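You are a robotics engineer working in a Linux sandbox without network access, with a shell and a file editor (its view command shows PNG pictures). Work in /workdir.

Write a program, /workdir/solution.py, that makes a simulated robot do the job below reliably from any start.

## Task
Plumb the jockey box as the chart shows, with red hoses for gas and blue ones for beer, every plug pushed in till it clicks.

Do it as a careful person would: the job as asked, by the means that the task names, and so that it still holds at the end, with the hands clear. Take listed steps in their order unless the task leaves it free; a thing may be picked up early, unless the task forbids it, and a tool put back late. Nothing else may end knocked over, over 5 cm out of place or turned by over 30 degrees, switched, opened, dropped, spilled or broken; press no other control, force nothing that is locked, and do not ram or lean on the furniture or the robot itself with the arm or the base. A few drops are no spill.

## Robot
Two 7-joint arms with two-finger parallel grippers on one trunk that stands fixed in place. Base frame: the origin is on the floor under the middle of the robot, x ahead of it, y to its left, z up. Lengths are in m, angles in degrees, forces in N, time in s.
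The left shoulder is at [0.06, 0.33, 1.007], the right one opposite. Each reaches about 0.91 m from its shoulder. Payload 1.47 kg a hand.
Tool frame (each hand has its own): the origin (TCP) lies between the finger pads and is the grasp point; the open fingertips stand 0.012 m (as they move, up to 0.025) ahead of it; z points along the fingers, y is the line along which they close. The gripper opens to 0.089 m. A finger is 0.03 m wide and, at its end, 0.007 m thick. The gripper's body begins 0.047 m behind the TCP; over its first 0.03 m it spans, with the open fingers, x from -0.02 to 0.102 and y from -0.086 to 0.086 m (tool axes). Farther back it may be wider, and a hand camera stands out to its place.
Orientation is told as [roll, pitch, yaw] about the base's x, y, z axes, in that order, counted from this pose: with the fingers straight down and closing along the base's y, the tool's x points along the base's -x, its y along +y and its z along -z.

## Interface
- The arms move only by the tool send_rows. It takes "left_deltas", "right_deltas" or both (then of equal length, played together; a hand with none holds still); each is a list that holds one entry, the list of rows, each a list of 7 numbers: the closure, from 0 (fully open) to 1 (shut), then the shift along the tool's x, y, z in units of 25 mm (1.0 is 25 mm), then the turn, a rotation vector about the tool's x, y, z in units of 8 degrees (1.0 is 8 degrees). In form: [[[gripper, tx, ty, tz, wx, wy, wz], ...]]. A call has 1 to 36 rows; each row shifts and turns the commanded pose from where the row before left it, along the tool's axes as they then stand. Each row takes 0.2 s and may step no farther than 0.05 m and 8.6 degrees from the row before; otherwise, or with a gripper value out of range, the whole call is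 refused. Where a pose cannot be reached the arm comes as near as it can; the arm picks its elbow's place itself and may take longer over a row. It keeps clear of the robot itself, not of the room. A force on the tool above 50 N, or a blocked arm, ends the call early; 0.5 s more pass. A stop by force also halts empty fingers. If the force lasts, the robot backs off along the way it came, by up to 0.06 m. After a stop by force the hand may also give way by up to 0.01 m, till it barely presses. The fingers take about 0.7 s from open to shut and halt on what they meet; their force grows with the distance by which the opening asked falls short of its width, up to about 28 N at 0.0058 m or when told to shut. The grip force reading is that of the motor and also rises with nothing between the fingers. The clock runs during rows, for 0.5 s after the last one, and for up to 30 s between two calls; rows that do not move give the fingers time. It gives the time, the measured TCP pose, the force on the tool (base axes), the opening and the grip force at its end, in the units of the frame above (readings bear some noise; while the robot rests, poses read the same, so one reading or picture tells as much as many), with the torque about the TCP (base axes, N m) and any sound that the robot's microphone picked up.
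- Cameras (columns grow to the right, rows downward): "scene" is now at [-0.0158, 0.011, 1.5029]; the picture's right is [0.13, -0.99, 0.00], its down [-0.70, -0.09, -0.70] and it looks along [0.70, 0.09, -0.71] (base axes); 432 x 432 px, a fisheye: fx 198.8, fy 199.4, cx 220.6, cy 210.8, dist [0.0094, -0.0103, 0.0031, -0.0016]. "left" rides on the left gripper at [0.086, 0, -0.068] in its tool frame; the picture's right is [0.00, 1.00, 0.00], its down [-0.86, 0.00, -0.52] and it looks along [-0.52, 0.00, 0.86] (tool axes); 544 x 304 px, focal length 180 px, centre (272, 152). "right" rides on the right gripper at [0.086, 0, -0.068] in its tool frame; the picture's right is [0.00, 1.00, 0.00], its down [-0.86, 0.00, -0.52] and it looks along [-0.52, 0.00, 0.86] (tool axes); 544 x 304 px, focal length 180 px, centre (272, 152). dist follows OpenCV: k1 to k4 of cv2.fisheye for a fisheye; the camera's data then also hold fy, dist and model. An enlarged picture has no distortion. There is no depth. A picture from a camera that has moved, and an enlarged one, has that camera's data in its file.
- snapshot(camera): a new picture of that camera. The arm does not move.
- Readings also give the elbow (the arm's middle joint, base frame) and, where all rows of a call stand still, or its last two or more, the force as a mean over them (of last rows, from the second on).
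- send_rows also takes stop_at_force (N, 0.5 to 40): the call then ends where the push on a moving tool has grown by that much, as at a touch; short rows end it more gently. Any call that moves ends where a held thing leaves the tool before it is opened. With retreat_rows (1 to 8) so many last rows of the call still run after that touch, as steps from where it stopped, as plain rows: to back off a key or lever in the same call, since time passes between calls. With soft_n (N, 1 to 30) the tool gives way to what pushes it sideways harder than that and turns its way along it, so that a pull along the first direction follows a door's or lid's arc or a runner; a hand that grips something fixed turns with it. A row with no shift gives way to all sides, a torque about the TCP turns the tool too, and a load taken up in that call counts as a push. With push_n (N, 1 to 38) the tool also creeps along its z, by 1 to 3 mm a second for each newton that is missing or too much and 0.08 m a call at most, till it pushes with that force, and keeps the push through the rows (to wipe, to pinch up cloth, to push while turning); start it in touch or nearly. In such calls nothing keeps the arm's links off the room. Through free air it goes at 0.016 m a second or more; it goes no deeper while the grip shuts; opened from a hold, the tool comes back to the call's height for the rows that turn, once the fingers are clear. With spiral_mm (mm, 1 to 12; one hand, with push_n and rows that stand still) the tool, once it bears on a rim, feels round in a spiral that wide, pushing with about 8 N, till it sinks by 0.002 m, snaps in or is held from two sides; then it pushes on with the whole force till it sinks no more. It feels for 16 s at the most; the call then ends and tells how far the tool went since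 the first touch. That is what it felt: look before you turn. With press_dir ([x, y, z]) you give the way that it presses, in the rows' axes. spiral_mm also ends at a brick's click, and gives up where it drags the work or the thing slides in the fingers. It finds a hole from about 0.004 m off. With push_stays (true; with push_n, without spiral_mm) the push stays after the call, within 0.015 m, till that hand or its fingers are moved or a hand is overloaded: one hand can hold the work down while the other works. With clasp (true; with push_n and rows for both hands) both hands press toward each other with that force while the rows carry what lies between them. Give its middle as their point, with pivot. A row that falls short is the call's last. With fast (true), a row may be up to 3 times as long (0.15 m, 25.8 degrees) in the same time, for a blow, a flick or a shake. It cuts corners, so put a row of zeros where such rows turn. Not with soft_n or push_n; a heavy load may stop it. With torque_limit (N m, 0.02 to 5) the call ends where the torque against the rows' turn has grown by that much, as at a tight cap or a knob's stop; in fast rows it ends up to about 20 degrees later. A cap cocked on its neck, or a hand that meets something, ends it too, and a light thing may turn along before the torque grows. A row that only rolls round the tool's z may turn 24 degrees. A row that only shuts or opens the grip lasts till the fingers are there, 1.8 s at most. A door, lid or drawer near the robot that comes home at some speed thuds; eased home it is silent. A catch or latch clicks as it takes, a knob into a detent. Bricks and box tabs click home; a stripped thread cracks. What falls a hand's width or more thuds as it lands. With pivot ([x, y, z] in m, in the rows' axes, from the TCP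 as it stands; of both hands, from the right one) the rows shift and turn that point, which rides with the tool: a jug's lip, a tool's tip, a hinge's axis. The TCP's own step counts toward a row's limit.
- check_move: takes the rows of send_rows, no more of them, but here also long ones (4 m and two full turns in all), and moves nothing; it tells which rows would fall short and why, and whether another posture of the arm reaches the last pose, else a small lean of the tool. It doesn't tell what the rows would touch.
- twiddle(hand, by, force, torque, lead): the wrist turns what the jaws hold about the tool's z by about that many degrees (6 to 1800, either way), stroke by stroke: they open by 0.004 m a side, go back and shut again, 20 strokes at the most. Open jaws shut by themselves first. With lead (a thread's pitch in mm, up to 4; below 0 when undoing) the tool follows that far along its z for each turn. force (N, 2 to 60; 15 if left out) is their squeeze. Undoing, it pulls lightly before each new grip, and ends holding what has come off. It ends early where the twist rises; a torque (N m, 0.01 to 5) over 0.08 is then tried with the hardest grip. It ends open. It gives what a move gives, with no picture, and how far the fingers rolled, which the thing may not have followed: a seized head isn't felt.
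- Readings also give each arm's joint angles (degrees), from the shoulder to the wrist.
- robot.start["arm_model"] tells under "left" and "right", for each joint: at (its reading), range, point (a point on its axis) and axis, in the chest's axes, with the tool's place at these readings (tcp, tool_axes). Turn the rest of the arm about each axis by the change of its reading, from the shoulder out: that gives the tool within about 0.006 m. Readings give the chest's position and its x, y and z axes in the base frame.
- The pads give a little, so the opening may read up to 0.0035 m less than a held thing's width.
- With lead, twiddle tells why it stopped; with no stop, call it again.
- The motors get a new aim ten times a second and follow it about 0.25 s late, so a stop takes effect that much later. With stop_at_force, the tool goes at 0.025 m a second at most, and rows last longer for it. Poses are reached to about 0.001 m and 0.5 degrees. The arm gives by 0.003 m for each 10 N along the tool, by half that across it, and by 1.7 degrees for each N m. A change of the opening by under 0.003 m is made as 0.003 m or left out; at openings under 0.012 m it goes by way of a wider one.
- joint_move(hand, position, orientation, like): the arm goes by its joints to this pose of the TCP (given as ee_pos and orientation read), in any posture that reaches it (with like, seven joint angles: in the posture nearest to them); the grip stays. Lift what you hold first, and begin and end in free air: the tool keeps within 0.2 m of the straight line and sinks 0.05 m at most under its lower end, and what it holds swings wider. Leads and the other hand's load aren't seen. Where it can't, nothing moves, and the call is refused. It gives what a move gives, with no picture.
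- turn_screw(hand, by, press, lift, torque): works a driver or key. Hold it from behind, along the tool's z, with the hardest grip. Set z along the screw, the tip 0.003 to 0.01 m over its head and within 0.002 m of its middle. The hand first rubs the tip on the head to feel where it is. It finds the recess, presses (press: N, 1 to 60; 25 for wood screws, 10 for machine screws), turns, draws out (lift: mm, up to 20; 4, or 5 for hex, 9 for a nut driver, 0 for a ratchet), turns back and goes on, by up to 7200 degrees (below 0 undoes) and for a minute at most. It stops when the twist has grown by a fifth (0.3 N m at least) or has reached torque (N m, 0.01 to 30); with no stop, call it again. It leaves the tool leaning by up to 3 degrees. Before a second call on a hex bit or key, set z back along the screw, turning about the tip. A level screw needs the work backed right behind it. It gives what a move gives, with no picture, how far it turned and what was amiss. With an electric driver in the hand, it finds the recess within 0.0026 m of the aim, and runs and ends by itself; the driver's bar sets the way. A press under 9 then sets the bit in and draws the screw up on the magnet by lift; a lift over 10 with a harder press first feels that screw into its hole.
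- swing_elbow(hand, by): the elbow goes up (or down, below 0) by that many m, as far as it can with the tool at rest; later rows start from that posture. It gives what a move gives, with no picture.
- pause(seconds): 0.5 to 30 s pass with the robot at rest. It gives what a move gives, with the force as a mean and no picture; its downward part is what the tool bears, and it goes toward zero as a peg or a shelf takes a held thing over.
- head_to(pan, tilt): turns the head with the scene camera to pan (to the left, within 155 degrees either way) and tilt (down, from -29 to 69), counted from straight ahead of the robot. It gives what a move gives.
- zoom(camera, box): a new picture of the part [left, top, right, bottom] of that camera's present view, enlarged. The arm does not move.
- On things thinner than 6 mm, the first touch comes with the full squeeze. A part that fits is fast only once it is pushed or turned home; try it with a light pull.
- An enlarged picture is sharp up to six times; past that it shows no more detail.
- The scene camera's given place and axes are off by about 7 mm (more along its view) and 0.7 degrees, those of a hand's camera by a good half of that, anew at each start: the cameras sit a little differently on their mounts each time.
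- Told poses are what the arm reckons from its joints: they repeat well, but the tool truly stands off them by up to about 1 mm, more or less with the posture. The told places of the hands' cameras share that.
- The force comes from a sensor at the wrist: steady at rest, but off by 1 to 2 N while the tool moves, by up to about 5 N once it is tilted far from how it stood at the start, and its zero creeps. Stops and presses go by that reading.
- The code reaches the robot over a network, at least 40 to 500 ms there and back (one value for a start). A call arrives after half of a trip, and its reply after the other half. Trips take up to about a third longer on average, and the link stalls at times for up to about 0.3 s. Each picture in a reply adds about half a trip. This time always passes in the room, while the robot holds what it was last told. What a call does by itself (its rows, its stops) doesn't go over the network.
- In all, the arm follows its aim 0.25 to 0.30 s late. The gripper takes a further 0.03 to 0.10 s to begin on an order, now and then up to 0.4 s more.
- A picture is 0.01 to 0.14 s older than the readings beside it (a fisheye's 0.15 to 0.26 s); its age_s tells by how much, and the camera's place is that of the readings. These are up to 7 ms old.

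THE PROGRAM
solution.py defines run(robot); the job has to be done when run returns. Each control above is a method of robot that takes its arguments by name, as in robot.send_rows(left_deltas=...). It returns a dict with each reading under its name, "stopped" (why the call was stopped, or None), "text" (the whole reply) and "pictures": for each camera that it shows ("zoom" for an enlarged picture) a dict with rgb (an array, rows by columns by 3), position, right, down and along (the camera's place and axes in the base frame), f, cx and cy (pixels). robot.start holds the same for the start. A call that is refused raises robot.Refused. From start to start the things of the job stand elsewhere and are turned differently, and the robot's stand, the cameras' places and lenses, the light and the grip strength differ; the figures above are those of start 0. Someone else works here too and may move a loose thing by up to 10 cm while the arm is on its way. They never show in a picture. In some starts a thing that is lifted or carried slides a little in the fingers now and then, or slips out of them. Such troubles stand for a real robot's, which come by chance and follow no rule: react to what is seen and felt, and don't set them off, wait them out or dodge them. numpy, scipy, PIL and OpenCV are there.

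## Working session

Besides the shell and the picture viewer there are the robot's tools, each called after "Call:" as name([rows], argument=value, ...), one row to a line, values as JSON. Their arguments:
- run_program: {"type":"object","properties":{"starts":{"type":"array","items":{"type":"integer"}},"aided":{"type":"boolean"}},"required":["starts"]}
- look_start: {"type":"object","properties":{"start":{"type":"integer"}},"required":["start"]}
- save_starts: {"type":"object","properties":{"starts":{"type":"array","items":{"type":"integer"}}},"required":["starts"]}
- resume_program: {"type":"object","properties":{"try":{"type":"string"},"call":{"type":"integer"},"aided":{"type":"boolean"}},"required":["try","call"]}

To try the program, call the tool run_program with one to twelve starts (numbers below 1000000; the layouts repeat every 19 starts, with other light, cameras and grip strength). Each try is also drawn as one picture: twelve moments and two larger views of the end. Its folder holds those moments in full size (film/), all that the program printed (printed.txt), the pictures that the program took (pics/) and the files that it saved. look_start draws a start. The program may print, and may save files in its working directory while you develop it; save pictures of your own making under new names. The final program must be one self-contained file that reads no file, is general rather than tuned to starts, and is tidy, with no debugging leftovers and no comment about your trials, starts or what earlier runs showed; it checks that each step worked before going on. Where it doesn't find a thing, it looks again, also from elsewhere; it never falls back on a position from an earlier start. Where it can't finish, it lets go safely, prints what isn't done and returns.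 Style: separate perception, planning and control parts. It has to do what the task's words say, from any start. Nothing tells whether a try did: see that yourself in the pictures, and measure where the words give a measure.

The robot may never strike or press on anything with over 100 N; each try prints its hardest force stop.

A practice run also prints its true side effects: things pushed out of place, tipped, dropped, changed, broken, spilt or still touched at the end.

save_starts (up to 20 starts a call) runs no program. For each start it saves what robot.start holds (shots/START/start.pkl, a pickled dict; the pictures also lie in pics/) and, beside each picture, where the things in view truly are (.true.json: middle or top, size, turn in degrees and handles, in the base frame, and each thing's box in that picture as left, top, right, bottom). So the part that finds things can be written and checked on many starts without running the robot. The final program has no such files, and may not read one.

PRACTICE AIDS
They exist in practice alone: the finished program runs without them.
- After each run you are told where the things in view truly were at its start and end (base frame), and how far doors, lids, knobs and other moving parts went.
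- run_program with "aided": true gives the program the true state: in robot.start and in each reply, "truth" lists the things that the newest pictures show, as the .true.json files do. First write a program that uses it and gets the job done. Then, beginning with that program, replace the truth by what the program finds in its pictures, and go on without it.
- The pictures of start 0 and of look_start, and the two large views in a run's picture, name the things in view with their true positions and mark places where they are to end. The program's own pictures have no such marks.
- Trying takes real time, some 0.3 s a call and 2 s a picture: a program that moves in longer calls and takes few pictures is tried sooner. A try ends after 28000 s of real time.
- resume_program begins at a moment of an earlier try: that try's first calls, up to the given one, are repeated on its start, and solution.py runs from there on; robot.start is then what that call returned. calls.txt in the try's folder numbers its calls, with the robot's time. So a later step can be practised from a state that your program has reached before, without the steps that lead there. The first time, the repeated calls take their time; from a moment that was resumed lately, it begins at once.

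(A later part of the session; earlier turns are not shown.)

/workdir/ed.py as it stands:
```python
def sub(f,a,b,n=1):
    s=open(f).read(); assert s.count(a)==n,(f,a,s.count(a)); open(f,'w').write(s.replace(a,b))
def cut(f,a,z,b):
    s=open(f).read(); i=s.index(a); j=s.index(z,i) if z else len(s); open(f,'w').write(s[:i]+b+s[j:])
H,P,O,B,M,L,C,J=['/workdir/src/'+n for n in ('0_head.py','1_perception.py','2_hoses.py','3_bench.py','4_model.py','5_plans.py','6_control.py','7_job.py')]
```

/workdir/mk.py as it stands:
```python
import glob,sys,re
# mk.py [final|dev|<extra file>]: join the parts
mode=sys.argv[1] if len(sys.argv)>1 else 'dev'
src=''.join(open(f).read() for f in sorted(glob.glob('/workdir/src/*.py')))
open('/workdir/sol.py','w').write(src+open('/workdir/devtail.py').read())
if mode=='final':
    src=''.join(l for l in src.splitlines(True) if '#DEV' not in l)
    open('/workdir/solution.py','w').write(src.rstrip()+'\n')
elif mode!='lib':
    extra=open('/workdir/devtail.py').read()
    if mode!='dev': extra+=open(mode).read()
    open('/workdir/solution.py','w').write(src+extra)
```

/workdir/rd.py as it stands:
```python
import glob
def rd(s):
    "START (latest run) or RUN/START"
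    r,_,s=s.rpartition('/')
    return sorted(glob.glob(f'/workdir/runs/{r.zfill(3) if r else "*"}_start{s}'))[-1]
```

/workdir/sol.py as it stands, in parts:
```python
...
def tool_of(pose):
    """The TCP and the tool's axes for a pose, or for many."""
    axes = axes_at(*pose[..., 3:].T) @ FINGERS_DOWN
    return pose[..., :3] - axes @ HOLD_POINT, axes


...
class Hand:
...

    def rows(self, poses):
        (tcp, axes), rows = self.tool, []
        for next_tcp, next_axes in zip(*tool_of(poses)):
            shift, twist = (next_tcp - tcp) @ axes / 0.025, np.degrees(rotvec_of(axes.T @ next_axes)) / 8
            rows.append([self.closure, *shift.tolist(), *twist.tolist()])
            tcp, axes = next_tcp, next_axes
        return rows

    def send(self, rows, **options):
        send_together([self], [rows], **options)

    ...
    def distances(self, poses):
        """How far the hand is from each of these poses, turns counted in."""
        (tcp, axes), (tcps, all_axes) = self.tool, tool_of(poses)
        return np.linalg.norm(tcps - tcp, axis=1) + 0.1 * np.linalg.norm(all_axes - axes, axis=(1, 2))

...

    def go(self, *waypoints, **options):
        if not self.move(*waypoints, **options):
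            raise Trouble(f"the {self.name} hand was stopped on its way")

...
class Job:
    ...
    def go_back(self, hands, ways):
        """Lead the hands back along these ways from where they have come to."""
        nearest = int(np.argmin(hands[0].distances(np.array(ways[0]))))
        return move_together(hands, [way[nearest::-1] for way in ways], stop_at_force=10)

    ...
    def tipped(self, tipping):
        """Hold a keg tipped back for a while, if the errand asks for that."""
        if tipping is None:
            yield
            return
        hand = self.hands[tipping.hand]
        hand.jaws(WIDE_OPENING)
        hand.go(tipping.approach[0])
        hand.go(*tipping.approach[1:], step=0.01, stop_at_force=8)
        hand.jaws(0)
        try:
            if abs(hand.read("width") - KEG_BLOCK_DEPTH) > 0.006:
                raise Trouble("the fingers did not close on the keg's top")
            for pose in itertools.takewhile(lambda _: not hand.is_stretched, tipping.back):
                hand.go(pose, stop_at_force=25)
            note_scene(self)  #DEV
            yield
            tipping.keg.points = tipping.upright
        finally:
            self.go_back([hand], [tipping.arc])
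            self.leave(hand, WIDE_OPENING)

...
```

```bash
cd /workdir; python sm.py 392 411 430 367 305 324 337 356 | cut -c1-170 | grep -B1 "TIP\|==" ; for s in 356 305 392; do echo == $s; awk '/TIP/{f=1} f&&/scene01/{g=1} g{print; if(++n>30) exit}' runs/045_start$s/log.txt | cut -c1-215 | grep -v scene | sed -n 3,30p; done
```

```text
== 045_start392
 S1@67 R r(.59,-.14,-96,r17 TIP) o27>(.39,-.45,-105)
--
 S9@620
== 045_start411
 S1@67 R r(.59,-.13,-96,r17 TIP) o27>(.39,-.51,-104)
--
 S8@562
== 045_start430
 S1@67 R r hose.04(.60,-.09,-97,r11 TIP) o18>(.48,-.48,-100)
--
 S9@607
== 045_start367
 S1@67 L b hose.15(.56,.04,82,r-11 TIP) o18>(.53,.40,94) !right hand was stopped on its way! s02
 S2@125 L b hose.13(.56,.06,90,r-11 TIP) o18>(.53,.39,94)
--
 S11@705
== 045_start305
 S1@67 R r(.39,-.09,-91 TIP)>(.33,-.39,-102)
--
 S8@557
== 045_start324
 S1@67 R r(.39,-.09,-91 TIP)>(.33,-.39,-102) !left hand was stopped on its way! s02
 S2@127 R r(.39,-.09,-273 flip TIP)>(.33,-.39,-282)
--
 S10@651
== 045_start337
 S1@67 L b(.49,.23,97,r-24 TIP) o27>(.30,.61,104)
--
 S9@607
== 045_start356
 S1@67 L b(.49,.23,97,r-24 TIP) o27>(.30,.61,104) !right hand was stopped on its way! s02
 S2@124 L b(.49,.23,278,r17 flip TIP) o23>(.30,.61,284)
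== 356
   t151.4 r [0.5894, -0.2655, 0.9047] [-10.7, 73.8, -102.0] F[0.3, 0.5, 0.0] T[-0.07, 0.04, -0.02] w0.0801 q[-2, 37, -23, 100, 74, 101, -138] {'stop_at_force': 8} 
   t153.2 r [0.5903, -0.2657, 0.9044] [-11.1, 73.8, -102.5] F[1.3, 0.1, 0.1] T[-0.07, 0.08, -0.07] w0.0585 q[-3, 37, -23, 99, 74, 101, -138]  
   t154.0 r [0.5912, -0.2651, 0.9045] [-12.5, 73.3, -103.8] F[-5.7, 0.4, 0.0] T[-0.01, -0.09, -0.11] w0.0585 q[-2, 37, -23, 99, 74, 101, -137] {'stop_at_force': 25} 
   t155.0 r [0.594, -0.265, 0.9052] [-18.7, 72.3, -108.8] F[-10.4, 0.3, -1.1] T[-0.05, 0.0, 0.09] w0.058 q[-2, 38, -22, 97, 73, 102, -134] {'stop_at_force': 25} 
   t155.8 r [0.5981, -0.2641, 0.9059] [-22.7, 71.7, -113.4] F[-11.8, 0.8, -3.3] T[-0.11, 0.44, 0.21] w0.058 q[-2, 38, -22, 96, 73, 102, -132] {'stop_at_force': 25} 
   t156.7 r [0.6006, -0.2644, 0.9064] [-25.0, 71.3, -115.8] F[-13.8, 0.7, -4.7] T[-0.13, 0.89, 0.26] w0.058 q[-3, 39, -22, 96, 73, 102, -131] {'stop_at_force': 25} 
   t157.5 r [0.6065, -0.2645, 0.906] [-20.3, 71.1, -111.4] F[-8.8, 0.9, -11.5] T[-0.23, 0.22, 0.13] w0.0585 q[-2, 39, -22, 95, 74, 101, -132] {'stop_at_force': 25} 
   t158.3 r [0.6093, -0.2639, 0.9068] [-24.3, 70.3, -115.5] F[-4.5, 0.8, -17.3] T[-0.29, -0.26, 0.08] w0.058 q[-1, 39, -24, 94, 74, 102, -130] {'stop_at_force': 25} 
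   t159.7 r [0.6124, -0.2632, 0.9108] [-25.5, 70.2, -116.0] F[-5.9, -1.7, -11.5] T[-0.36, -0.22, 0.05] w0.0585 q[-1, 40, -24, 92, 74, 103, -129] {'stop_at_force': 25} ["stopped in row 1 (right hand): the force on th
   t161.4 r [0.6072, -0.2661, 0.9094] [-21.1, 71.4, -112.4] F[-0.7, -3.8, -10.7] T[-0.27, -0.15, 0.07] w0.0585 q[-2, 39, -24, 95, 74, 102, -131] {'stop_at_force': 10} ["stopped in row 5 (right hand): the force on th
   t163.0 r [0.6074, -0.2662, 0.9097] [-21.0, 71.4, -112.2] F[0.0, 0.2, 0.1] T[-0.06, 0.02, -0.05] w0.0804 q[-2, 39, -24, 94, 74, 102, -131]  
   t166.8 r [0.606, -0.3396, 0.9328] [-23.9, 71.7, -115.0] F[0.0, 0.4, -0.1] T[-0.05, 0.03, -0.07] w0.0804 q[-10, 43, -24, 85, 72, 110, -129] {'stop_at_force': 8} 
   t191.8 r [0.2009, -0.5505, 1.1311] [0.1, 0.5, -44.9] F[0.1, 0.2, -0.3] T[-0.02, 0.02, 0.0] w0.0804 q[28, -62, -34, 115, -34, 118, -142] {'stop_at_force': 8} 
TROUBLE the right hand was stopped on its way
   t195.1 l [0.4875, 0.2256, 0.7635] [-23.9, 0.0, 97.0] F[0.0, 0.3, 0.1] T[-0.05, 0.03, -0.02] w0.0179 q[9, 9, -2, 146, -76, 6, 0] {'stop_at_force': 10} 
   t196.5 l [0.4879, 0.2251, 0.7496] [-24.0, 0.0, 96.6] F[0.4, 0.0, 1.1] T[-0.02, 0.04, 0.01] w0.0179 q[10, 13, -3, 144, -85, 5, 8] {'stop_at_force': 4} 
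   t197.5 l [0.4884, 0.225, 0.7508] [-24.3, 0.0, 96.6] F[1.5, 0.2, 3.4] T[0.02, 0.07, 0.0] w0.0263 q[11, 12, -3, 144, -87, 5, 10]  
   t201.3 l [0.4545, 0.2206, 0.8219] [-24.2, 0.0, 96.6] F[0.2, 0.2, 0.3] T[-0.02, 0.04, -0.01] w0.0269 q[13, -8, 0, 157, -44, 12, -28] {'stop_at_force': 8} 
   t228.6 l [0.1993, 0.551, 1.1294] [0.1, 0.1, 44.9] F[0.2, 0.2, 0.2] T[-0.03, 0.03, 0.01] w0.0269 q[27, -63, -34, 116, -34, 118, -142] {'stop_at_force': 8} 
   follow keg [[14.5, -4.1], [13.9, -3.9]]
SURVEY 2 call 124 {} ['r P(0.37,-0.30,-90,0.99)-P(0.37,0.41,91,0.99) 0.647 u0o0', 'r P(0.48,0.41,86,0.99)-P(0.45,-0.29,-93,0.99) 0.647 u0o0', 'b P(0.31,0.26,93,1.00)-P(0.35,-0.45,-87,0.99) 0.646 u0o0', 'b P(0.48,0.2
   stock 3.37 3.37 0
PLAN L b(0.49,0.23,278,r17 flip TIP) o23 -> (0.30,0.61,284)
   t233.4 l [0.2004, 0.5497, 1.1297] [0.1, 0.1, 44.9] F[0.4, 0.2, 0.3] T[-0.03, 0.05, 0.01] w0.0227 q[27, -63, -33, 116, -34, 118, -142]  
   t240.7 l [0.4876, 0.2275, 1.0616] [0.0, -8.6, -82.1] F[0.4, 0.0, 0.4] T[-0.03, 0.05, 0.0] w0.0227 q[-12, -11, 19, 110, 12, 79, 102]  
   t251.8 l [0.4722, 0.2261, 0.7995] [17.3, 0.0, -82.9] F[0.2, 0.2, 0.2] T[-0.04, 0.03, 0.01] w0.0227 q[-21, -1, 35, 152, -24, 14, 133] {'stop_at_force': 8} 
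   sight02 [1.8 2.9 0. ] -0.3
== 305
   t153.4 l [0.5665, 0.424, 0.9028] [5.3, 74.1, 101.0] F[0.4, 0.6, 0.0] T[-0.01, 0.03, -0.06] w0.08 q[-14, 46, -33, 87, 72, 116, -143] {'stop_at_force': 8} 
   t155.0 l [0.5666, 0.4237, 0.9027] [5.4, 74.1, 101.0] F[0.5, 0.4, 0.1] T[0.01, 0.04, -0.07] w0.0584 q[-14, 46, -33, 87, 72, 116, -143]  
   t155.8 l [0.5668, 0.4239, 0.903] [6.3, 74.1, 101.8] F[-2.2, -1.3, 0.0] T[-0.03, -0.19, -0.01] w0.0584 q[-14, 47, -32, 87, 72, 117, -142] {'stop_at_force': 25} 
   t156.7 l [0.568, 0.4257, 0.9029] [9.4, 73.4, 105.0] F[-7.2, 1.5, -1.1] T[0.0, -0.17, -0.02] w0.0579 q[-14, 47, -33, 86, 72, 116, -141] {'stop_at_force': 25} 
   t157.6 l [0.573, 0.4253, 0.9042] [15.0, 72.6, 109.8] F[-8.7, 3.2, -4.1] T[0.15, -0.11, -0.19] w0.0579 q[-15, 48, -32, 84, 72, 117, -138] {'stop_at_force': 25} 
   t158.6 l [0.575, 0.4238, 0.9051] [17.4, 72.3, 112.5] F[-8.8, 3.9, -5.3] T[0.3, 0.02, -0.18] w0.0579 q[-14, 48, -32, 84, 72, 117, -137] {'stop_at_force': 25} 
   t159.5 l [0.5787, 0.4229, 0.9059] [20.9, 71.7, 115.7] F[-9.8, 3.8, -6.4] T[0.37, 0.31, -0.24] w0.0579 q[-14, 48, -32, 83, 72, 117, -136] {'stop_at_force': 25} 
   t160.3 l [0.5815, 0.4214, 0.9068] [24.0, 71.7, 118.6] F[-10.7, 2.5, -9.4] T[0.28, 0.54, -0.25] w0.0579 q[-15, 49, -32, 82, 72, 117, -134] {'stop_at_force': 25} 
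   t161.3 l [0.584, 0.4205, 0.9076] [25.8, 71.0, 120.1] F[-10.6, 1.0, -10.9] T[0.1, 0.7, -0.36] w0.0579 q[-15, 49, -32, 81, 72, 117, -133] {'stop_at_force': 25} 
   t162.2 l [0.5899, 0.4217, 0.907] [24.7, 70.8, 119.5] F[-4.4, 1.0, -17.8] T[0.24, -0.09, -0.24] w0.0579 q[-15, 49, -31, 80, 73, 117, -132] {'stop_at_force': 25} 
   t163.0 l [0.5943, 0.4193, 0.9103] [25.9, 70.1, 120.7] F[1.3, -1.1, -30.4] T[0.39, -0.54, -0.03] w0.0584 q[-14, 49, -31, 79, 73, 116, -131] {'stop_at_force': 25} 
   t163.9 l [0.5938, 0.4204, 0.9117] [30.5, 69.2, 124.7] F[0.6, 0.3, -30.3] T[0.51, -0.44, -0.07] w0.0592 q[-15, 50, -31, 78, 73, 117, -129] {'stop_at_force': 25} 
   t164.8 l [0.596, 0.4201, 0.9142] [34.0, 68.4, 127.8] F[-2.7, 0.7, -22.5] T[0.33, -0.27, -0.12] w0.0592 q[-14, 51, -33, 76, 74, 119, -127] {'stop_at_force': 25} 
   t165.6 l [0.5987, 0.4205, 0.9148] [36.4, 68.0, 130.3] F[-4.6, 1.3, -17.8] T[0.28, -0.12, -0.18] w0.0592 q[-15, 52, -32, 75, 74, 119, -125] {'stop_at_force': 25} 
   t166.5 l [0.6021, 0.4193, 0.9156] [37.6, 66.9, 131.0] F[-6.3, 1.4, -12.5] T[0.12, -0.02, -0.2] w0.0592 q[-15, 52, -32, 74, 74, 119, -124] {'stop_at_force': 25} 
   t167.4 l [0.6055, 0.4194, 0.9163] [39.1, 66.3, 132.8] F[-8.7, 1.0, -5.9] T[-0.05, 0.23, -0.27] w0.0592 q[-15, 52, -32, 73, 75, 119, -122] {'stop_at_force': 25} 
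   t168.2 l [0.6083, 0.4195, 0.9168] [40.6, 65.5, 134.1] F[-10.2, 1.9, 0.3] T[-0.11, 0.34, -0.29] w0.0592 q[-15, 53, -32, 71, 75, 120, -120] {'stop_at_force': 25} 
   t169.1 l [0.6114, 0.4194, 0.9172] [42.1, 64.9, 135.2] F[-12.1, 2.9, 7.4] T[-0.14, 0.52, -0.33] w0.0592 q[-16, 54, -32, 69, 75, 120, -119] {'stop_at_force': 25} 
   t170.0 l [0.6147, 0.4178, 0.9177] [43.1, 63.8, 136.3] F[-13.0, 3.5, 14.2] T[-0.2, 0.57, -0.33] w0.0592 q[-16, 55, -31, 68, 75, 120, -117] {'stop_at_force': 25} 
   t170.9 l [0.6175, 0.4178, 0.9183] [44.6, 63.2, 137.7] F[-13.6, 4.3, 20.5] T[-0.27, 0.64, -0.34] w0.0592 q[-16, 55, -31, 66, 75, 120, -116] {'stop_at_force': 25} 
   t171.7 l [0.621, 0.4172, 0.9186] [45.3, 62.7, 138.4] F[-13.4, 4.4, 26.9] T[-0.37, 0.64, -0.33] w0.0592 q[-16, 56, -31, 65, 76, 120, -114] {'stop_at_force': 25} 
   t186.0 r [0.3256, -0.3859, 0.7615] [-0.3, -9.9, -102.0] F[0.3, -0.2, -0.4] T[0.04, 0.05, -0.02] w0.0163 q[-1, -13, -6, 167, -24, 29, -64] {'stop_at_force': 8} 
   t187.5 r [0.3274, -0.3855, 0.7483] [0.3, -9.3, -101.6] F[0.1, -0.4, -0.3] T[0.08, 0.02, -0.01] w0.0163 q[-2, -10, -7, 167, -26, 25, -64] {'stop_at_force': 4} 
   t191.8 l [0.5811, 0.4224, 0.9034] [8.1, 72.8, 103.8] F[-3.7, 0.9, -11.9] T[0.31, -0.58, -0.11] w0.0584 q[-14, 48, -33, 84, 73, 116, -140] {'stop_at_force': 10} ["stopped in row 18 (left hand): the force on the to
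   t194.1 l [0.581, 0.4221, 0.903] [12.2, 72.8, 107.6] F[0.4, 0.3, 0.1] T[0.01, 0.03, -0.05] w0.0803 q[-14, 48, -33, 84, 73, 116, -139]  
   t198.0 l [0.5736, 0.4996, 0.9262] [11.9, 72.8, 107.4] F[0.4, 0.2, -0.1] T[0.0, 0.03, -0.05] w0.0803 q[-26, 55, -31, 67, 73, 124, -134] {'stop_at_force': 8} 
   t220.2 l [0.2001, 0.5493, 1.1295] [0.2, -0.1, 45.4] F[0.0, 0.0, 0.0] T[0.0, -0.01, 0.0] w0.0803 q[32, -65, -33, 115, -36, 121, -138] {'stop_at_force': 8} 
== 392
   t175.8 l [0.669, 0.3816, 0.9033] [6.1, 73.5, 100.1] F[0.6, -0.4, -0.9] T[-0.07, 0.04, -0.1] w0.08 q[-19, 58, -19, 63, 76, 110, -127] {'stop_at_force': 8} 
   t177.7 l [0.669, 0.3815, 0.9029] [6.4, 73.9, 100.4] F[0.8, -0.5, -0.5] T[-0.03, 0.28, -0.09] w0.0585 q[-19, 58, -19, 63, 76, 110, -127]  
   t178.6 l [0.6694, 0.3817, 0.903] [6.9, 73.9, 101.0] F[-2.2, -1.8, -0.8] T[-0.06, 0.07, -0.26] w0.0585 q[-19, 58, -19, 63, 76, 110, -127] {'stop_at_force': 25} 
   t179.6 l [0.6716, 0.3836, 0.9034] [10.3, 73.6, 104.4] F[-10.0, -0.6, -0.8] T[-0.02, 0.03, -0.3] w0.0585 q[-19, 59, -19, 62, 76, 110, -126] {'stop_at_force': 25} 
   t180.8 l [0.6756, 0.3837, 0.9045] [14.5, 72.7, 108.1] F[-10.3, 1.3, -2.0] T[0.05, 0.11, -0.31] w0.0585 q[-19, 60, -18, 59, 76, 111, -123] {'stop_at_force': 25} 
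   t181.8 l [0.6783, 0.3827, 0.9053] [17.7, 72.4, 111.7] F[-10.3, 2.7, -5.2] T[0.11, 0.3, -0.37] w0.0585 q[-19, 60, -18, 58, 76, 110, -122] {'stop_at_force': 25} 
   t182.7 l [0.6814, 0.3809, 0.9061] [20.3, 71.6, 113.7] F[-11.7, 2.6, -5.6] T[0.15, 0.58, -0.37] w0.0585 q[-19, 61, -18, 56, 76, 111, -119] {'stop_at_force': 25} 
   t183.7 l [0.6841, 0.3805, 0.9067] [23.7, 71.7, 117.1] F[-12.4, 2.3, -7.5] T[0.12, 0.77, -0.42] w0.0585 q[-20, 62, -18, 54, 76, 111, -118] {'stop_at_force': 25} 
   t184.7 l [0.6873, 0.3797, 0.9074] [25.9, 70.8, 119.6] F[-13.0, 1.6, -9.8] T[0.12, 1.0, -0.45] w0.0585 q[-20, 63, -18, 53, 76, 111, -116] {'stop_at_force': 25} 
   t185.6 l [0.693, 0.3797, 0.9069] [22.9, 70.8, 116.5] F[-6.0, 0.6, -16.7] T[0.25, 0.19, -0.32] w0.0581 q[-20, 64, -18, 51, 76, 111, -116] {'stop_at_force': 25} 
   t186.6 l [0.696, 0.3792, 0.9078] [26.9, 70.0, 120.5] F[-2.1, 1.1, -22.8] T[0.52, -0.42, -0.13] w0.0581 q[-20, 65, -17, 48, 77, 111, -113] {'stop_at_force': 25} 
   t187.6 l [0.6972, 0.3779, 0.909] [30.8, 69.4, 124.0] F[-0.8, 1.6, -23.2] T[0.56, -0.69, 0.0] w0.0585 q[-21, 66, -17, 46, 77, 112, -110] {'stop_at_force': 25} 
   t188.5 l [0.6988, 0.3767, 0.9103] [34.9, 68.5, 127.5] F[-0.7, 1.4, -23.0] T[0.5, -0.59, -0.07] w0.0589 q[-21, 68, -16, 42, 77, 112, -107] {'stop_at_force': 25} 
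   t189.5 l [0.7016, 0.3784, 0.9105] [37.1, 67.7, 129.4] F[-2.1, 0.9, -20.5] T[0.41, -0.52, -0.14] w0.0589 q[-22, 71, -16, 37, 77, 113, -104] {'stop_at_force': 25} 
   t190.6 l [0.705, 0.377, 0.9112] [38.4, 66.4, 131.0] F[-3.6, 1.1, -19.4] T[0.38, -0.32, -0.18] w0.0589 q[-22, 72, -16, 34, 77, 113, -102] {'stop_at_force': 25} 
   t191.6 l [0.7076, 0.3769, 0.9118] [38.9, 66.2, 131.2] F[-3.6, 0.7, -20.6] T[0.36, -0.26, -0.21] w0.0589 q[-23, 76, -15, 28, 78, 114, -98] {'stop_at_force': 25} 
   t208.5 r [0.39, -0.4465, 0.7603] [0.2, 0.2, -105.3] F[-0.1, 0.0, 0.6] T[-0.02, -0.01, -0.01] w0.0175 q[3, 0, -22, 154, 0, 26, -94] {'stop_at_force': 8} 
   t210.3 r [0.3895, -0.4459, 0.7488] [-0.2, 0.1, -105.4] F[0.1, -0.2, 1.3] T[0.04, 0.0, 0.01] w0.0175 q[3, 2, -22, 154, 2, 24, -96] {'stop_at_force': 4} ["stopped in row 4 (right hand): the force on the tool change
   t214.0 l [0.6708, 0.3827, 0.903] [3.6, 73.7, 98.3] F[0.3, 1.7, -14.4] T[0.18, -0.11, -0.21] w0.0585 q[-20, 57, -17, 64, 74, 108, -128] {'stop_at_force': 10} ["stopped in row 15 (left hand): the force on the tool 
   t215.3 l [0.6701, 0.382, 0.9048] [5.4, 74.1, 100.0] F[0.6, -0.3, -0.9] T[-0.08, 0.02, -0.1] w0.08 q[-20, 57, -17, 64, 75, 109, -127]  
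   t219.4 l [0.6643, 0.459, 0.9252] [5.5, 74.1, 100.1] F[0.6, -0.4, -0.8] T[-0.06, 0.02, -0.1] w0.08 q[-30, 67, -14, 43, 74, 117, -119] {'stop_at_force': 8} 
   t243.8 l [0.201, 0.5509, 1.1309] [-0.1, -0.1, 45.1] F[0.3, -0.7, -0.2] T[0.12, 0.03, 0.0] w0.08 q[24, -60, -33, 116, -32, 116, -145] {'stop_at_force': 8} 
   t246.3 r [0.3893, -0.4462, 0.7487] [-0.2, 0.1, -105.4] F[0.1, -0.2, 0.3] T[0.03, 0.0, 0.0] w0.0273 q[3, 2, -22, 154, 2, 24, -96]  
   t250.3 r [0.3891, -0.4466, 0.8292] [-0.2, 0.1, -105.4] F[0.2, 0.5, 0.4] T[-0.07, 0.02, 0.0] w0.0277 q[1, -13, -21, 151, -7, 42, -89] {'stop_at_force': 8} 
   t269.6 r [0.2002, -0.5502, 1.1296] [0.1, -0.1, -45.0] F[-0.3, -0.3, 1.0] T[0.04, -0.04, 0.0] w0.0273 q[10, -54, -31, 118, -26, 110, -154] {'stop_at_force': 8} 
   follow keg [[3.3, -1.2], [4.4, -0.9]]
```

```bash
cd /workdir && cat > p1.py <<'EOF'
from ed import *
sub(C,'''    def rows(self, poses):
        (tcp, axes), rows = self.tool, []
''','''    def rows(self, poses, start=None):
        (tcp, axes), rows = self.tool if start is None else tool_of(start), []
''')
sub(C,'''    def go(self, *waypoints, **options):
''','''    def bear(self, *poses, **options):
        """Lead the hand's aim on through these poses, which lie close together, however a load bends the arm."""
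        self.send(self.rows(np.array(poses), self.pose), **options)
        self.pose = poses[-1]

    def go(self, *waypoints, **options):
''')
sub(J,'''            for pose in itertools.takewhile(lambda _: not hand.is_stretched, tipping.back):
                hand.go(pose, stop_at_force=25)
''','''            for pose in tipping.back:
                if hand.is_stretched or np.linalg.norm(hand.force) > 22:
                    break
                hand.bear(pose)
''')
sub(J,'''            self.go_back([hand], [tipping.arc])
''','''            hand.bear(*tipping.arc[np.argmin(hand.distances(np.array(tipping.arc)))::-1], stop_at_force=12)
''')
EOF
python p1.py && python mk.py dev
```

```text
(no output)
```

Call:
run_program(starts=[449,386,343,375])

```text
start 449: the program ran to its end; ended at 1724 s after 632 calls; force stops 0; side effects: none; picture: runs/046_start449/film.png
truly, at the start (base frame, m): blue hose middle [0.417, 0.048, 0.746]; blue hose plug middle [0.437, 0.394, 0.748], turned -124.0 degrees; blue hose plug middle [0.392, -0.298, 0.748], turned -172.0 degrees; red hose middle [0.423, 0.016, 0.744]; red hose plug middle [0.38, 0.357, 0.748], turned -163.0 degrees; red hose plug middle [0.464, -0.325, 0.748], turned -167.0 degrees; blue hose middle [0.502, 0.105, 0.744]; blue hose plug middle [0.503, 0.451, 0.748], turned 178.0 degrees; blue hose plug middle [0.5, -0.24, 0.748], turned 175.0 degrees; red hose middle [0.617, 0.197, 0.744]; red hose plug middle [0.658, 0.534, 0.748], turned 93.0 degrees; red hose plug middle [0.589, -0.144, 0.748], turned 173.0 degrees
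truly, at the end (base frame, m): blue hose middle [0.537, -0.186, 0.862]; blue hose plug middle [0.651, -0.069, 0.8], turned -50.0 degrees; blue hose plug middle [0.662, -0.299, 0.917], turned -121.0 degrees; red hose middle [0.513, 0.351, 0.86]; red hose plug middle [0.654, 0.41, 0.917], turned -60.0 degrees; red hose plug middle [0.637, 0.232, 0.792], turned -95.0 degrees; blue hose middle [0.579, 0.196, 0.836]; blue hose plug middle [0.657, 0.358, 0.917], turned -59.0 degrees; blue hose plug middle [0.654, 0.001, 0.8], turned -155.0 degrees; red hose middle [0.605, -0.044, 0.839]; red hose plug middle [0.634, 0.168, 0.792], turned -9.0 degrees; red hose plug middle [0.663, -0.247, 0.917], turned -120.0 degrees
All four hoses are plugged in, each plug with a click.

start 386: the program ran to its end; ended at 1628 s after 618 calls; force stops 0; side effects: none; picture: runs/046_start386/film.png
truly, at the start (base frame, m): blue hose middle [0.57, -0.147, 0.744]; blue hose plug middle [0.561, 0.199, 0.748], turned -171.0 degrees; blue hose plug middle [0.582, -0.493, 0.748], turned 8.0 degrees; red hose middle [0.434, 0.03, 0.744]; red hose plug middle [0.397, 0.373, 0.748], turned 166.0 degrees; red hose plug middle [0.449, -0.313, 0.748], turned 137.0 degrees; blue hose middle [0.488, -0.118, 0.746]; blue hose plug middle [0.509, 0.227, 0.749], turned -95.0 degrees; blue hose plug middle [0.468, -0.463, 0.748], turned 44.0 degrees; red hose middle [0.517, 0.05, 0.744]; red hose plug middle [0.47, 0.392, 0.748], turned -160.0 degrees; red hose plug middle [0.562, -0.293, 0.748], turned -164.0 degrees
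truly, at the end (base frame, m): blue hose middle [0.522, -0.247, 0.858]; blue hose plug middle [0.615, -0.128, 0.8], turned 91.0 degrees; blue hose plug middle [0.665, -0.35, 0.917], turned -75.0 degrees; red hose middle [0.506, 0.313, 0.852]; red hose plug middle [0.661, 0.354, 0.917], turned -60.0 degrees; red hose plug middle [0.591, 0.188, 0.792], turned -106.0 degrees; blue hose middle [0.562, 0.144, 0.838]; blue hose plug middle [0.66, 0.302, 0.917], turned -60.0 degrees; blue hose plug middle [0.614, -0.058, 0.8], turned -167.0 degrees; red hose middle [0.569, -0.095, 0.832]; red hose plug middle [0.593, 0.124, 0.792], turned 48.0 degrees; red hose plug middle [0.665, -0.298, 0.917], turned -120.0 degrees
All four hoses are plugged in, each plug with a click.

start 343: the program ran to its end; ended at 1355 s after 563 calls; force stops 0; side effects: none; picture: runs/046_start343/film.png
truly, at the start (base frame, m): blue hose middle [0.447, -0.043, 0.744]; blue hose plug middle [0.499, 0.298, 0.748], turned -174.0 degrees; blue hose plug middle [0.393, -0.384, 0.748], turned -172.0 degrees; red hose middle [0.457, 0.243, 0.744]; red hose plug middle [0.532, 0.582, 0.748], turned 152.0 degrees; red hose plug middle [0.392, -0.098, 0.748], turned 167.0 degrees; blue hose middle [0.364, 0.047, 0.744]; blue hose plug middle [0.419, 0.388, 0.748], turned 169.0 degrees; blue hose plug middle [0.308, -0.294, 0.748], turned 167.0 degrees; red hose middle [0.473, 0.157, 0.746]; red hose plug middle [0.446, 0.497, 0.748], turned -35.0 degrees; red hose plug middle [0.471, -0.182, 0.748], turned 174.0 degrees; small cider keg middle [0.576, -0.23, 0.823], turned -88.0 degrees
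truly, at the end (base frame, m): blue hose middle [0.445, -0.151, 0.862]; blue hose plug middle [0.55, -0.028, 0.8], turned 76.0 degrees; blue hose plug middle [0.577, -0.255, 0.917], turned -120.0 degrees; red hose middle [0.511, 0.006, 0.832]; red hose plug middle [0.538, 0.224, 0.792], turned -6.0 degrees; red hose plug middle [0.575, -0.203, 0.917], turned -120.0 degrees; blue hose middle [0.49, 0.237, 0.833]; blue hose plug middle [0.554, 0.401, 0.917], turned -60.0 degrees; blue hose plug middle [0.547, 0.042, 0.8], turned -133.0 degrees; red hose middle [0.414, 0.403, 0.856]; red hose plug middle [0.549, 0.452, 0.917], turned -60.0 degrees; red hose plug middle [0.542, 0.288, 0.792], turned -95.0 degrees
All four hoses are plugged in, each plug with a click.

start 375: the program ran to its end; ended at 1440 s after 596 calls; force stops 0; side effects: none; picture: runs/046_start375/film.png
truly, at the start (base frame, m): blue hose middle [0.334, -0.092, 0.744]; blue hose plug middle [0.314, 0.254, 0.748], turned -179.0 degrees; blue hose plug middle [0.35, -0.437, 0.748], turned 179.0 degrees; red hose middle [0.371, 0.06, 0.744]; red hose plug middle [0.369, 0.405, 0.748], turned 178.0 degrees; red hose plug middle [0.373, -0.286, 0.748], turned 178.0 degrees; blue hose middle [0.531, -0.109, 0.744]; blue hose plug middle [0.494, 0.235, 0.748], turned 177.0 degrees; blue hose plug middle [0.565, -0.452, 0.748], turned 9.0 degrees; red hose middle [0.469, 0.061, 0.744]; red hose plug middle [0.485, 0.406, 0.748], turned 175.0 degrees; red hose plug middle [0.454, -0.284, 0.748], turned 175.0 degrees
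truly, at the end (base frame, m): blue hose middle [0.471, 0.183, 0.846]; blue hose plug middle [0.593, 0.355, 0.917], turned -20.0 degrees; blue hose plug middle [0.527, -0.005, 0.8], turned 175.0 degrees; red hose middle [0.441, 0.38, 0.817]; red hose plug middle [0.589, 0.407, 0.917], turned -60.0 degrees; red hose plug middle [0.523, 0.241, 0.792], turned -143.0 degrees; blue hose middle [0.432, -0.199, 0.862]; blue hose plug middle [0.53, -0.075, 0.8], turned -59.0 degrees; blue hose plug middle [0.57, -0.292, 0.917], turned -120.0 degrees; red hose middle [0.502, -0.042, 0.834]; red hose plug middle [0.524, 0.177, 0.792], turned -17.0 degrees; red hose plug middle [0.571, -0.24, 0.917], turned -120.0 degrees
All four hoses are plugged in, each plug with a click.
```

```bash
cd /workdir && cp -r src src_v13 && python unused.py; awk 'length>120 {print FILENAME": "FNR": "length}' src/*.py; cat mk.py; wc -l src/*.py
```

```text
unused arg ways_to_keg start
undefined set()
src/3_bench.py: 53: 130
src/7_job.py: 203: 171
src/7_job.py: 239: 121
import glob,sys,re
# mk.py [final|dev|<extra file>]: join the parts
mode=sys.argv[1] if len(sys.argv)>1 else 'dev'
src=''.join(open(f).read() for f in sorted(glob.glob('/workdir/src/*.py')))
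open('/workdir/sol.py','w').write(src+open('/workdir/devtail.py').read())
if mode=='final':
    src=''.join(l for l in src.splitlines(True) if '#DEV' not in l)
    open('/workdir/solution.py','w').write(src.rstrip()+'\n')
elif mode!='lib':
    extra=open('/workdir/devtail.py').read()
    if mode!='dev': extra+=open(mode).read()
    open('/workdir/solution.py','w').write(src+extra)
    95 src/0_head.py
   414 src/1_perception.py
   342 src/2_hoses.py
    90 src/3_bench.py
   221 src/4_model.py
   835 src/5_plans.py
   213 src/6_control.py
   428 src/7_job.py
  2638 total
```

```bash
cd /workdir && awk '/TIP/{f=1} f&&/scene01/{g=1} g{print; if(++n>40) exit}' runs/046_start449/log.txt | cut -c1-220
```

```text
   scene01 call 90
   t172.9 l [0.2001, 0.5503, 1.1302] [0.2, 0.0, 44.9] F[0.0, 0.1, 0.3] T[-0.01, -0.01, 0.0] w0.08 q[27, -62, -33, 116, -34, 118, -142]  
   t177.1 l [0.6089, 0.3767, 1.0635] [-0.1, -8.6, 94.8] F[-0.1, 0.3, 0.1] T[-0.04, 0.0, 0.0] w0.08 q[34, 20, -45, 79, 6, 86, -94]  
   t186.5 l [0.6694, 0.3791, 0.9026] [2.7, 74.4, 96.9] F[0.5, -0.1, 0.2] T[0.04, 0.02, -0.01] w0.08 q[-18, 57, -19, 64, 76, 110, -129] {'stop_at_force': 8} 
   t188.5 l [0.6694, 0.3791, 0.9027] [2.8, 74.4, 96.9] F[0.6, -0.4, 0.1] T[0.03, 0.02, -0.02] w0.0588 q[-18, 57, -19, 64, 76, 110, -129]  
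   t189.6 l [0.6696, 0.3792, 0.9028] [3.1, 74.4, 97.2] F[-2.3, -0.4, 0.0] T[0.02, 0.01, 0.01] w0.0588 q[-18, 58, -19, 64, 76, 110, -128]  
   t190.7 l [0.6705, 0.3798, 0.9028] [7.0, 74.2, 101.1] F[-7.3, 1.4, -1.0] T[0.01, -0.13, 0.03] w0.0584 q[-19, 58, -19, 63, 76, 110, -127]  
   t191.8 l [0.6722, 0.3807, 0.9029] [11.6, 73.6, 105.3] F[-9.0, 2.7, -1.8] T[0.07, -0.09, -0.18] w0.058 q[-19, 59, -19, 61, 76, 110, -125]  
   t192.8 l [0.6744, 0.3802, 0.9036] [14.4, 73.1, 108.1] F[-9.2, 3.0, -2.4] T[0.08, -0.02, -0.2] w0.058 q[-19, 59, -19, 60, 76, 110, -124]  
   t193.9 l [0.6771, 0.3798, 0.9045] [17.3, 72.6, 110.5] F[-9.6, 2.4, -2.8] T[0.11, 0.05, -0.16] w0.058 q[-19, 60, -18, 58, 76, 111, -122]  
   t195.0 l [0.6796, 0.3793, 0.9052] [20.1, 71.9, 113.3] F[-9.6, 2.7, -3.5] T[0.15, 0.07, -0.17] w0.058 q[-19, 61, -18, 57, 76, 111, -120]  
   t196.0 l [0.6831, 0.3786, 0.9061] [23.0, 71.2, 116.2] F[-9.6, 3.0, -3.6] T[0.03, 0.14, -0.22] w0.058 q[-19, 62, -18, 55, 76, 111, -118]  
   t197.1 l [0.6863, 0.3791, 0.9068] [26.2, 70.7, 119.0] F[-9.8, 3.6, -3.4] T[0.21, 0.14, -0.13] w0.058 q[-20, 64, -18, 52, 76, 112, -116]  
   t198.3 l [0.6891, 0.378, 0.9073] [28.4, 70.0, 121.3] F[-8.8, 2.4, -4.3] T[0.18, 0.12, -0.19] w0.058 q[-20, 64, -18, 50, 76, 112, -114]  
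   t199.3 l [0.6921, 0.3777, 0.9076] [30.4, 69.4, 123.1] F[-8.6, 2.3, -5.1] T[0.18, 0.17, -0.18] w0.058 q[-20, 66, -17, 47, 76, 112, -112]  
   t200.5 l [0.6955, 0.377, 0.9082] [32.7, 68.5, 125.1] F[-8.6, 2.5, -4.9] T[0.14, 0.09, -0.1] w0.058 q[-21, 67, -17, 44, 77, 112, -109]  
   t201.6 l [0.6976, 0.3763, 0.9087] [34.0, 67.9, 126.4] F[-8.6, 3.0, -4.4] T[0.2, 0.12, -0.21] w0.058 q[-21, 68, -17, 42, 77, 112, -108]  
   t202.7 l [0.7012, 0.3758, 0.9091] [36.3, 67.0, 128.6] F[-8.4, 1.9, -6.2] T[0.2, 0.15, -0.11] w0.058 q[-22, 70, -16, 38, 77, 113, -104]  
   t203.8 l [0.7043, 0.3753, 0.9095] [37.9, 66.1, 129.9] F[-7.9, 1.7, -5.9] T[0.01, 0.06, -0.1] w0.058 q[-23, 74, -16, 32, 77, 114, -100]  
   t204.9 l [0.7067, 0.3751, 0.9097] [39.4, 65.6, 131.5] F[-7.6, 2.6, -5.8] T[0.21, 0.06, -0.16] w0.058 q[-24, 77, -15, 26, 78, 114, -97]  
   scene02 call 110
   t223.8 r [0.4481, -0.5259, 0.7645] [-0.2, -0.4, -101.0] F[0.4, -0.4, -0.1] T[0.04, 0.07, 0.01] w0.0181 q[-15, 12, -12, 136, 4, 32, -108] {'stop_at_force': 8} 
   t225.7 r [0.4467, -0.5256, 0.7512] [-0.2, 0.1, -101.0] F[-0.2, -0.2, 0.4] T[-0.02, 0.02, 0.0] w0.0181 q[-16, 14, -11, 136, 5, 30, -110] {'stop_at_force': 4} ["stopped in row 5 (right hand): the force on the tool chang
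   t229.8 l [0.6625, 0.3824, 0.899] [0.2, 74.4, 94.0] F[-7.9, 1.2, 2.5] T[0.12, 0.03, -0.3] w0.058 q[-20, 57, -17, 66, 74, 109, -130] {'stop_at_force': 12} 
   t231.9 l [0.6624, 0.3823, 0.899] [0.2, 74.4, 93.9] F[0.1, 0.6, -0.2] T[-0.04, 0.0, 0.06] w0.08 q[-20, 57, -17, 66, 74, 109, -130]  
   t236.0 l [0.6586, 0.4591, 0.9199] [2.0, 74.3, 96.2] F[-0.1, -0.1, -0.3] T[-0.02, -0.01, 0.08] w0.08 q[-30, 66, -15, 45, 74, 117, -122] {'stop_at_force': 8} 
   t260.8 l [0.2002, 0.5506, 1.1303] [-0.2, 0.0, 45.2] F[0.2, 0.0, -0.5] T[0.0, 0.03, 0.01] w0.08 q[23, -61, -33, 116, -32, 116, -145] {'stop_at_force': 8} 
   scene03 call 119
   t263.7 r [0.4469, -0.5256, 0.7512] [-0.2, 0.1, -101.0] F[0.2, -0.2, 0.4] T[0.02, 0.04, -0.01] w0.0269 q[-16, 14, -11, 136, 5, 30, -110]  
   t267.8 r [0.4471, -0.5259, 0.831] [-0.2, 0.1, -101.0] F[0.0, 0.4, -0.1] T[-0.07, 0.02, -0.01] w0.0269 q[-15, 3, -12, 134, 1, 43, -107] {'stop_at_force': 8} 
   t288.5 r [0.1985, -0.5491, 1.1297] [0.1, -0.1, -45.2] F[-0.1, 0.1, 0.8] T[0.0, -0.01, -0.01] w0.0269 q[-7, -48, -26, 119, -20, 105, -165] {'stop_at_force': 8} 
   follow keg [[-8.1, 1.2], [-8.9, 1.5]]
SURVEY 2 call 134 {} ['r P(0.38,0.36,98,1.00)-P(0.46,-0.34,-83,0.99) 0.646 u1o0', 'r P(0.44,-0.55,-102,0.99)-P(0.58,0.15,83,0.99) 0.646 u0o0', 'b P(0.50,-0.25,-90,1.00)-P(0.50,0.46,90,0.98) 0.645 u0o0', 'b P(0.39,-0.31,-
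   stock 1.12 1.12 0
PLAN L r(0.58,0.13,83,r-9) o27 -> (0.55,0.55,90) & R r(0.44,-0.53,-102) o32 -> (0.55,-0.13,-90)
   t301.9 l [0.1999, 0.5496, 1.1304] [-0.2, 0.0, 44.8] F[0.2, 0.0, 0.2] T[-0.01, 0.04, 0.0] w0.0273 q[27, -63, -33, 116, -34, 118, -142]  
   t306.2 l [0.5754, 0.1365, 1.0604] [0.2, -8.5, 83.6] F[0.4, 0.0, 0.4] T[-0.01, 0.05, 0.0] w0.0273 q[36, 18, -15, 75, -3, 90, -75]  
   t317.5 l [0.5739, 0.1335, 0.8004] [-9.2, -0.3, 83.3] F[0.2, -0.1, -0.1] T[0.01, 0.03, 0.01] w0.0273 q[36, 21, -14, 119, 4, 32, -78] {'stop_at_force': 8} 
   sight02 [ 2.7 -0.4  0. ] -0.5
   t320.0 l [0.5805, 0.132, 0.7722] [-9.2, 0.1, 82.8] F[0.2, 0.0, 0.3] T[-0.02, 0.03, -0.01] w0.0273 q[34, 26, -12, 118, 6, 29, -80] {'stop_at_force': 8} 
   t322.2 l [0.5841, 0.1316, 0.7527] [-9.2, 0.1, 82.8] F[0.3, 0.4, 0.1] T[-0.08, 0.05, -0.01] w0.0273 q[33, 28, -12, 117, 7, 26, -80] {'stop_at_force': 4} 
```

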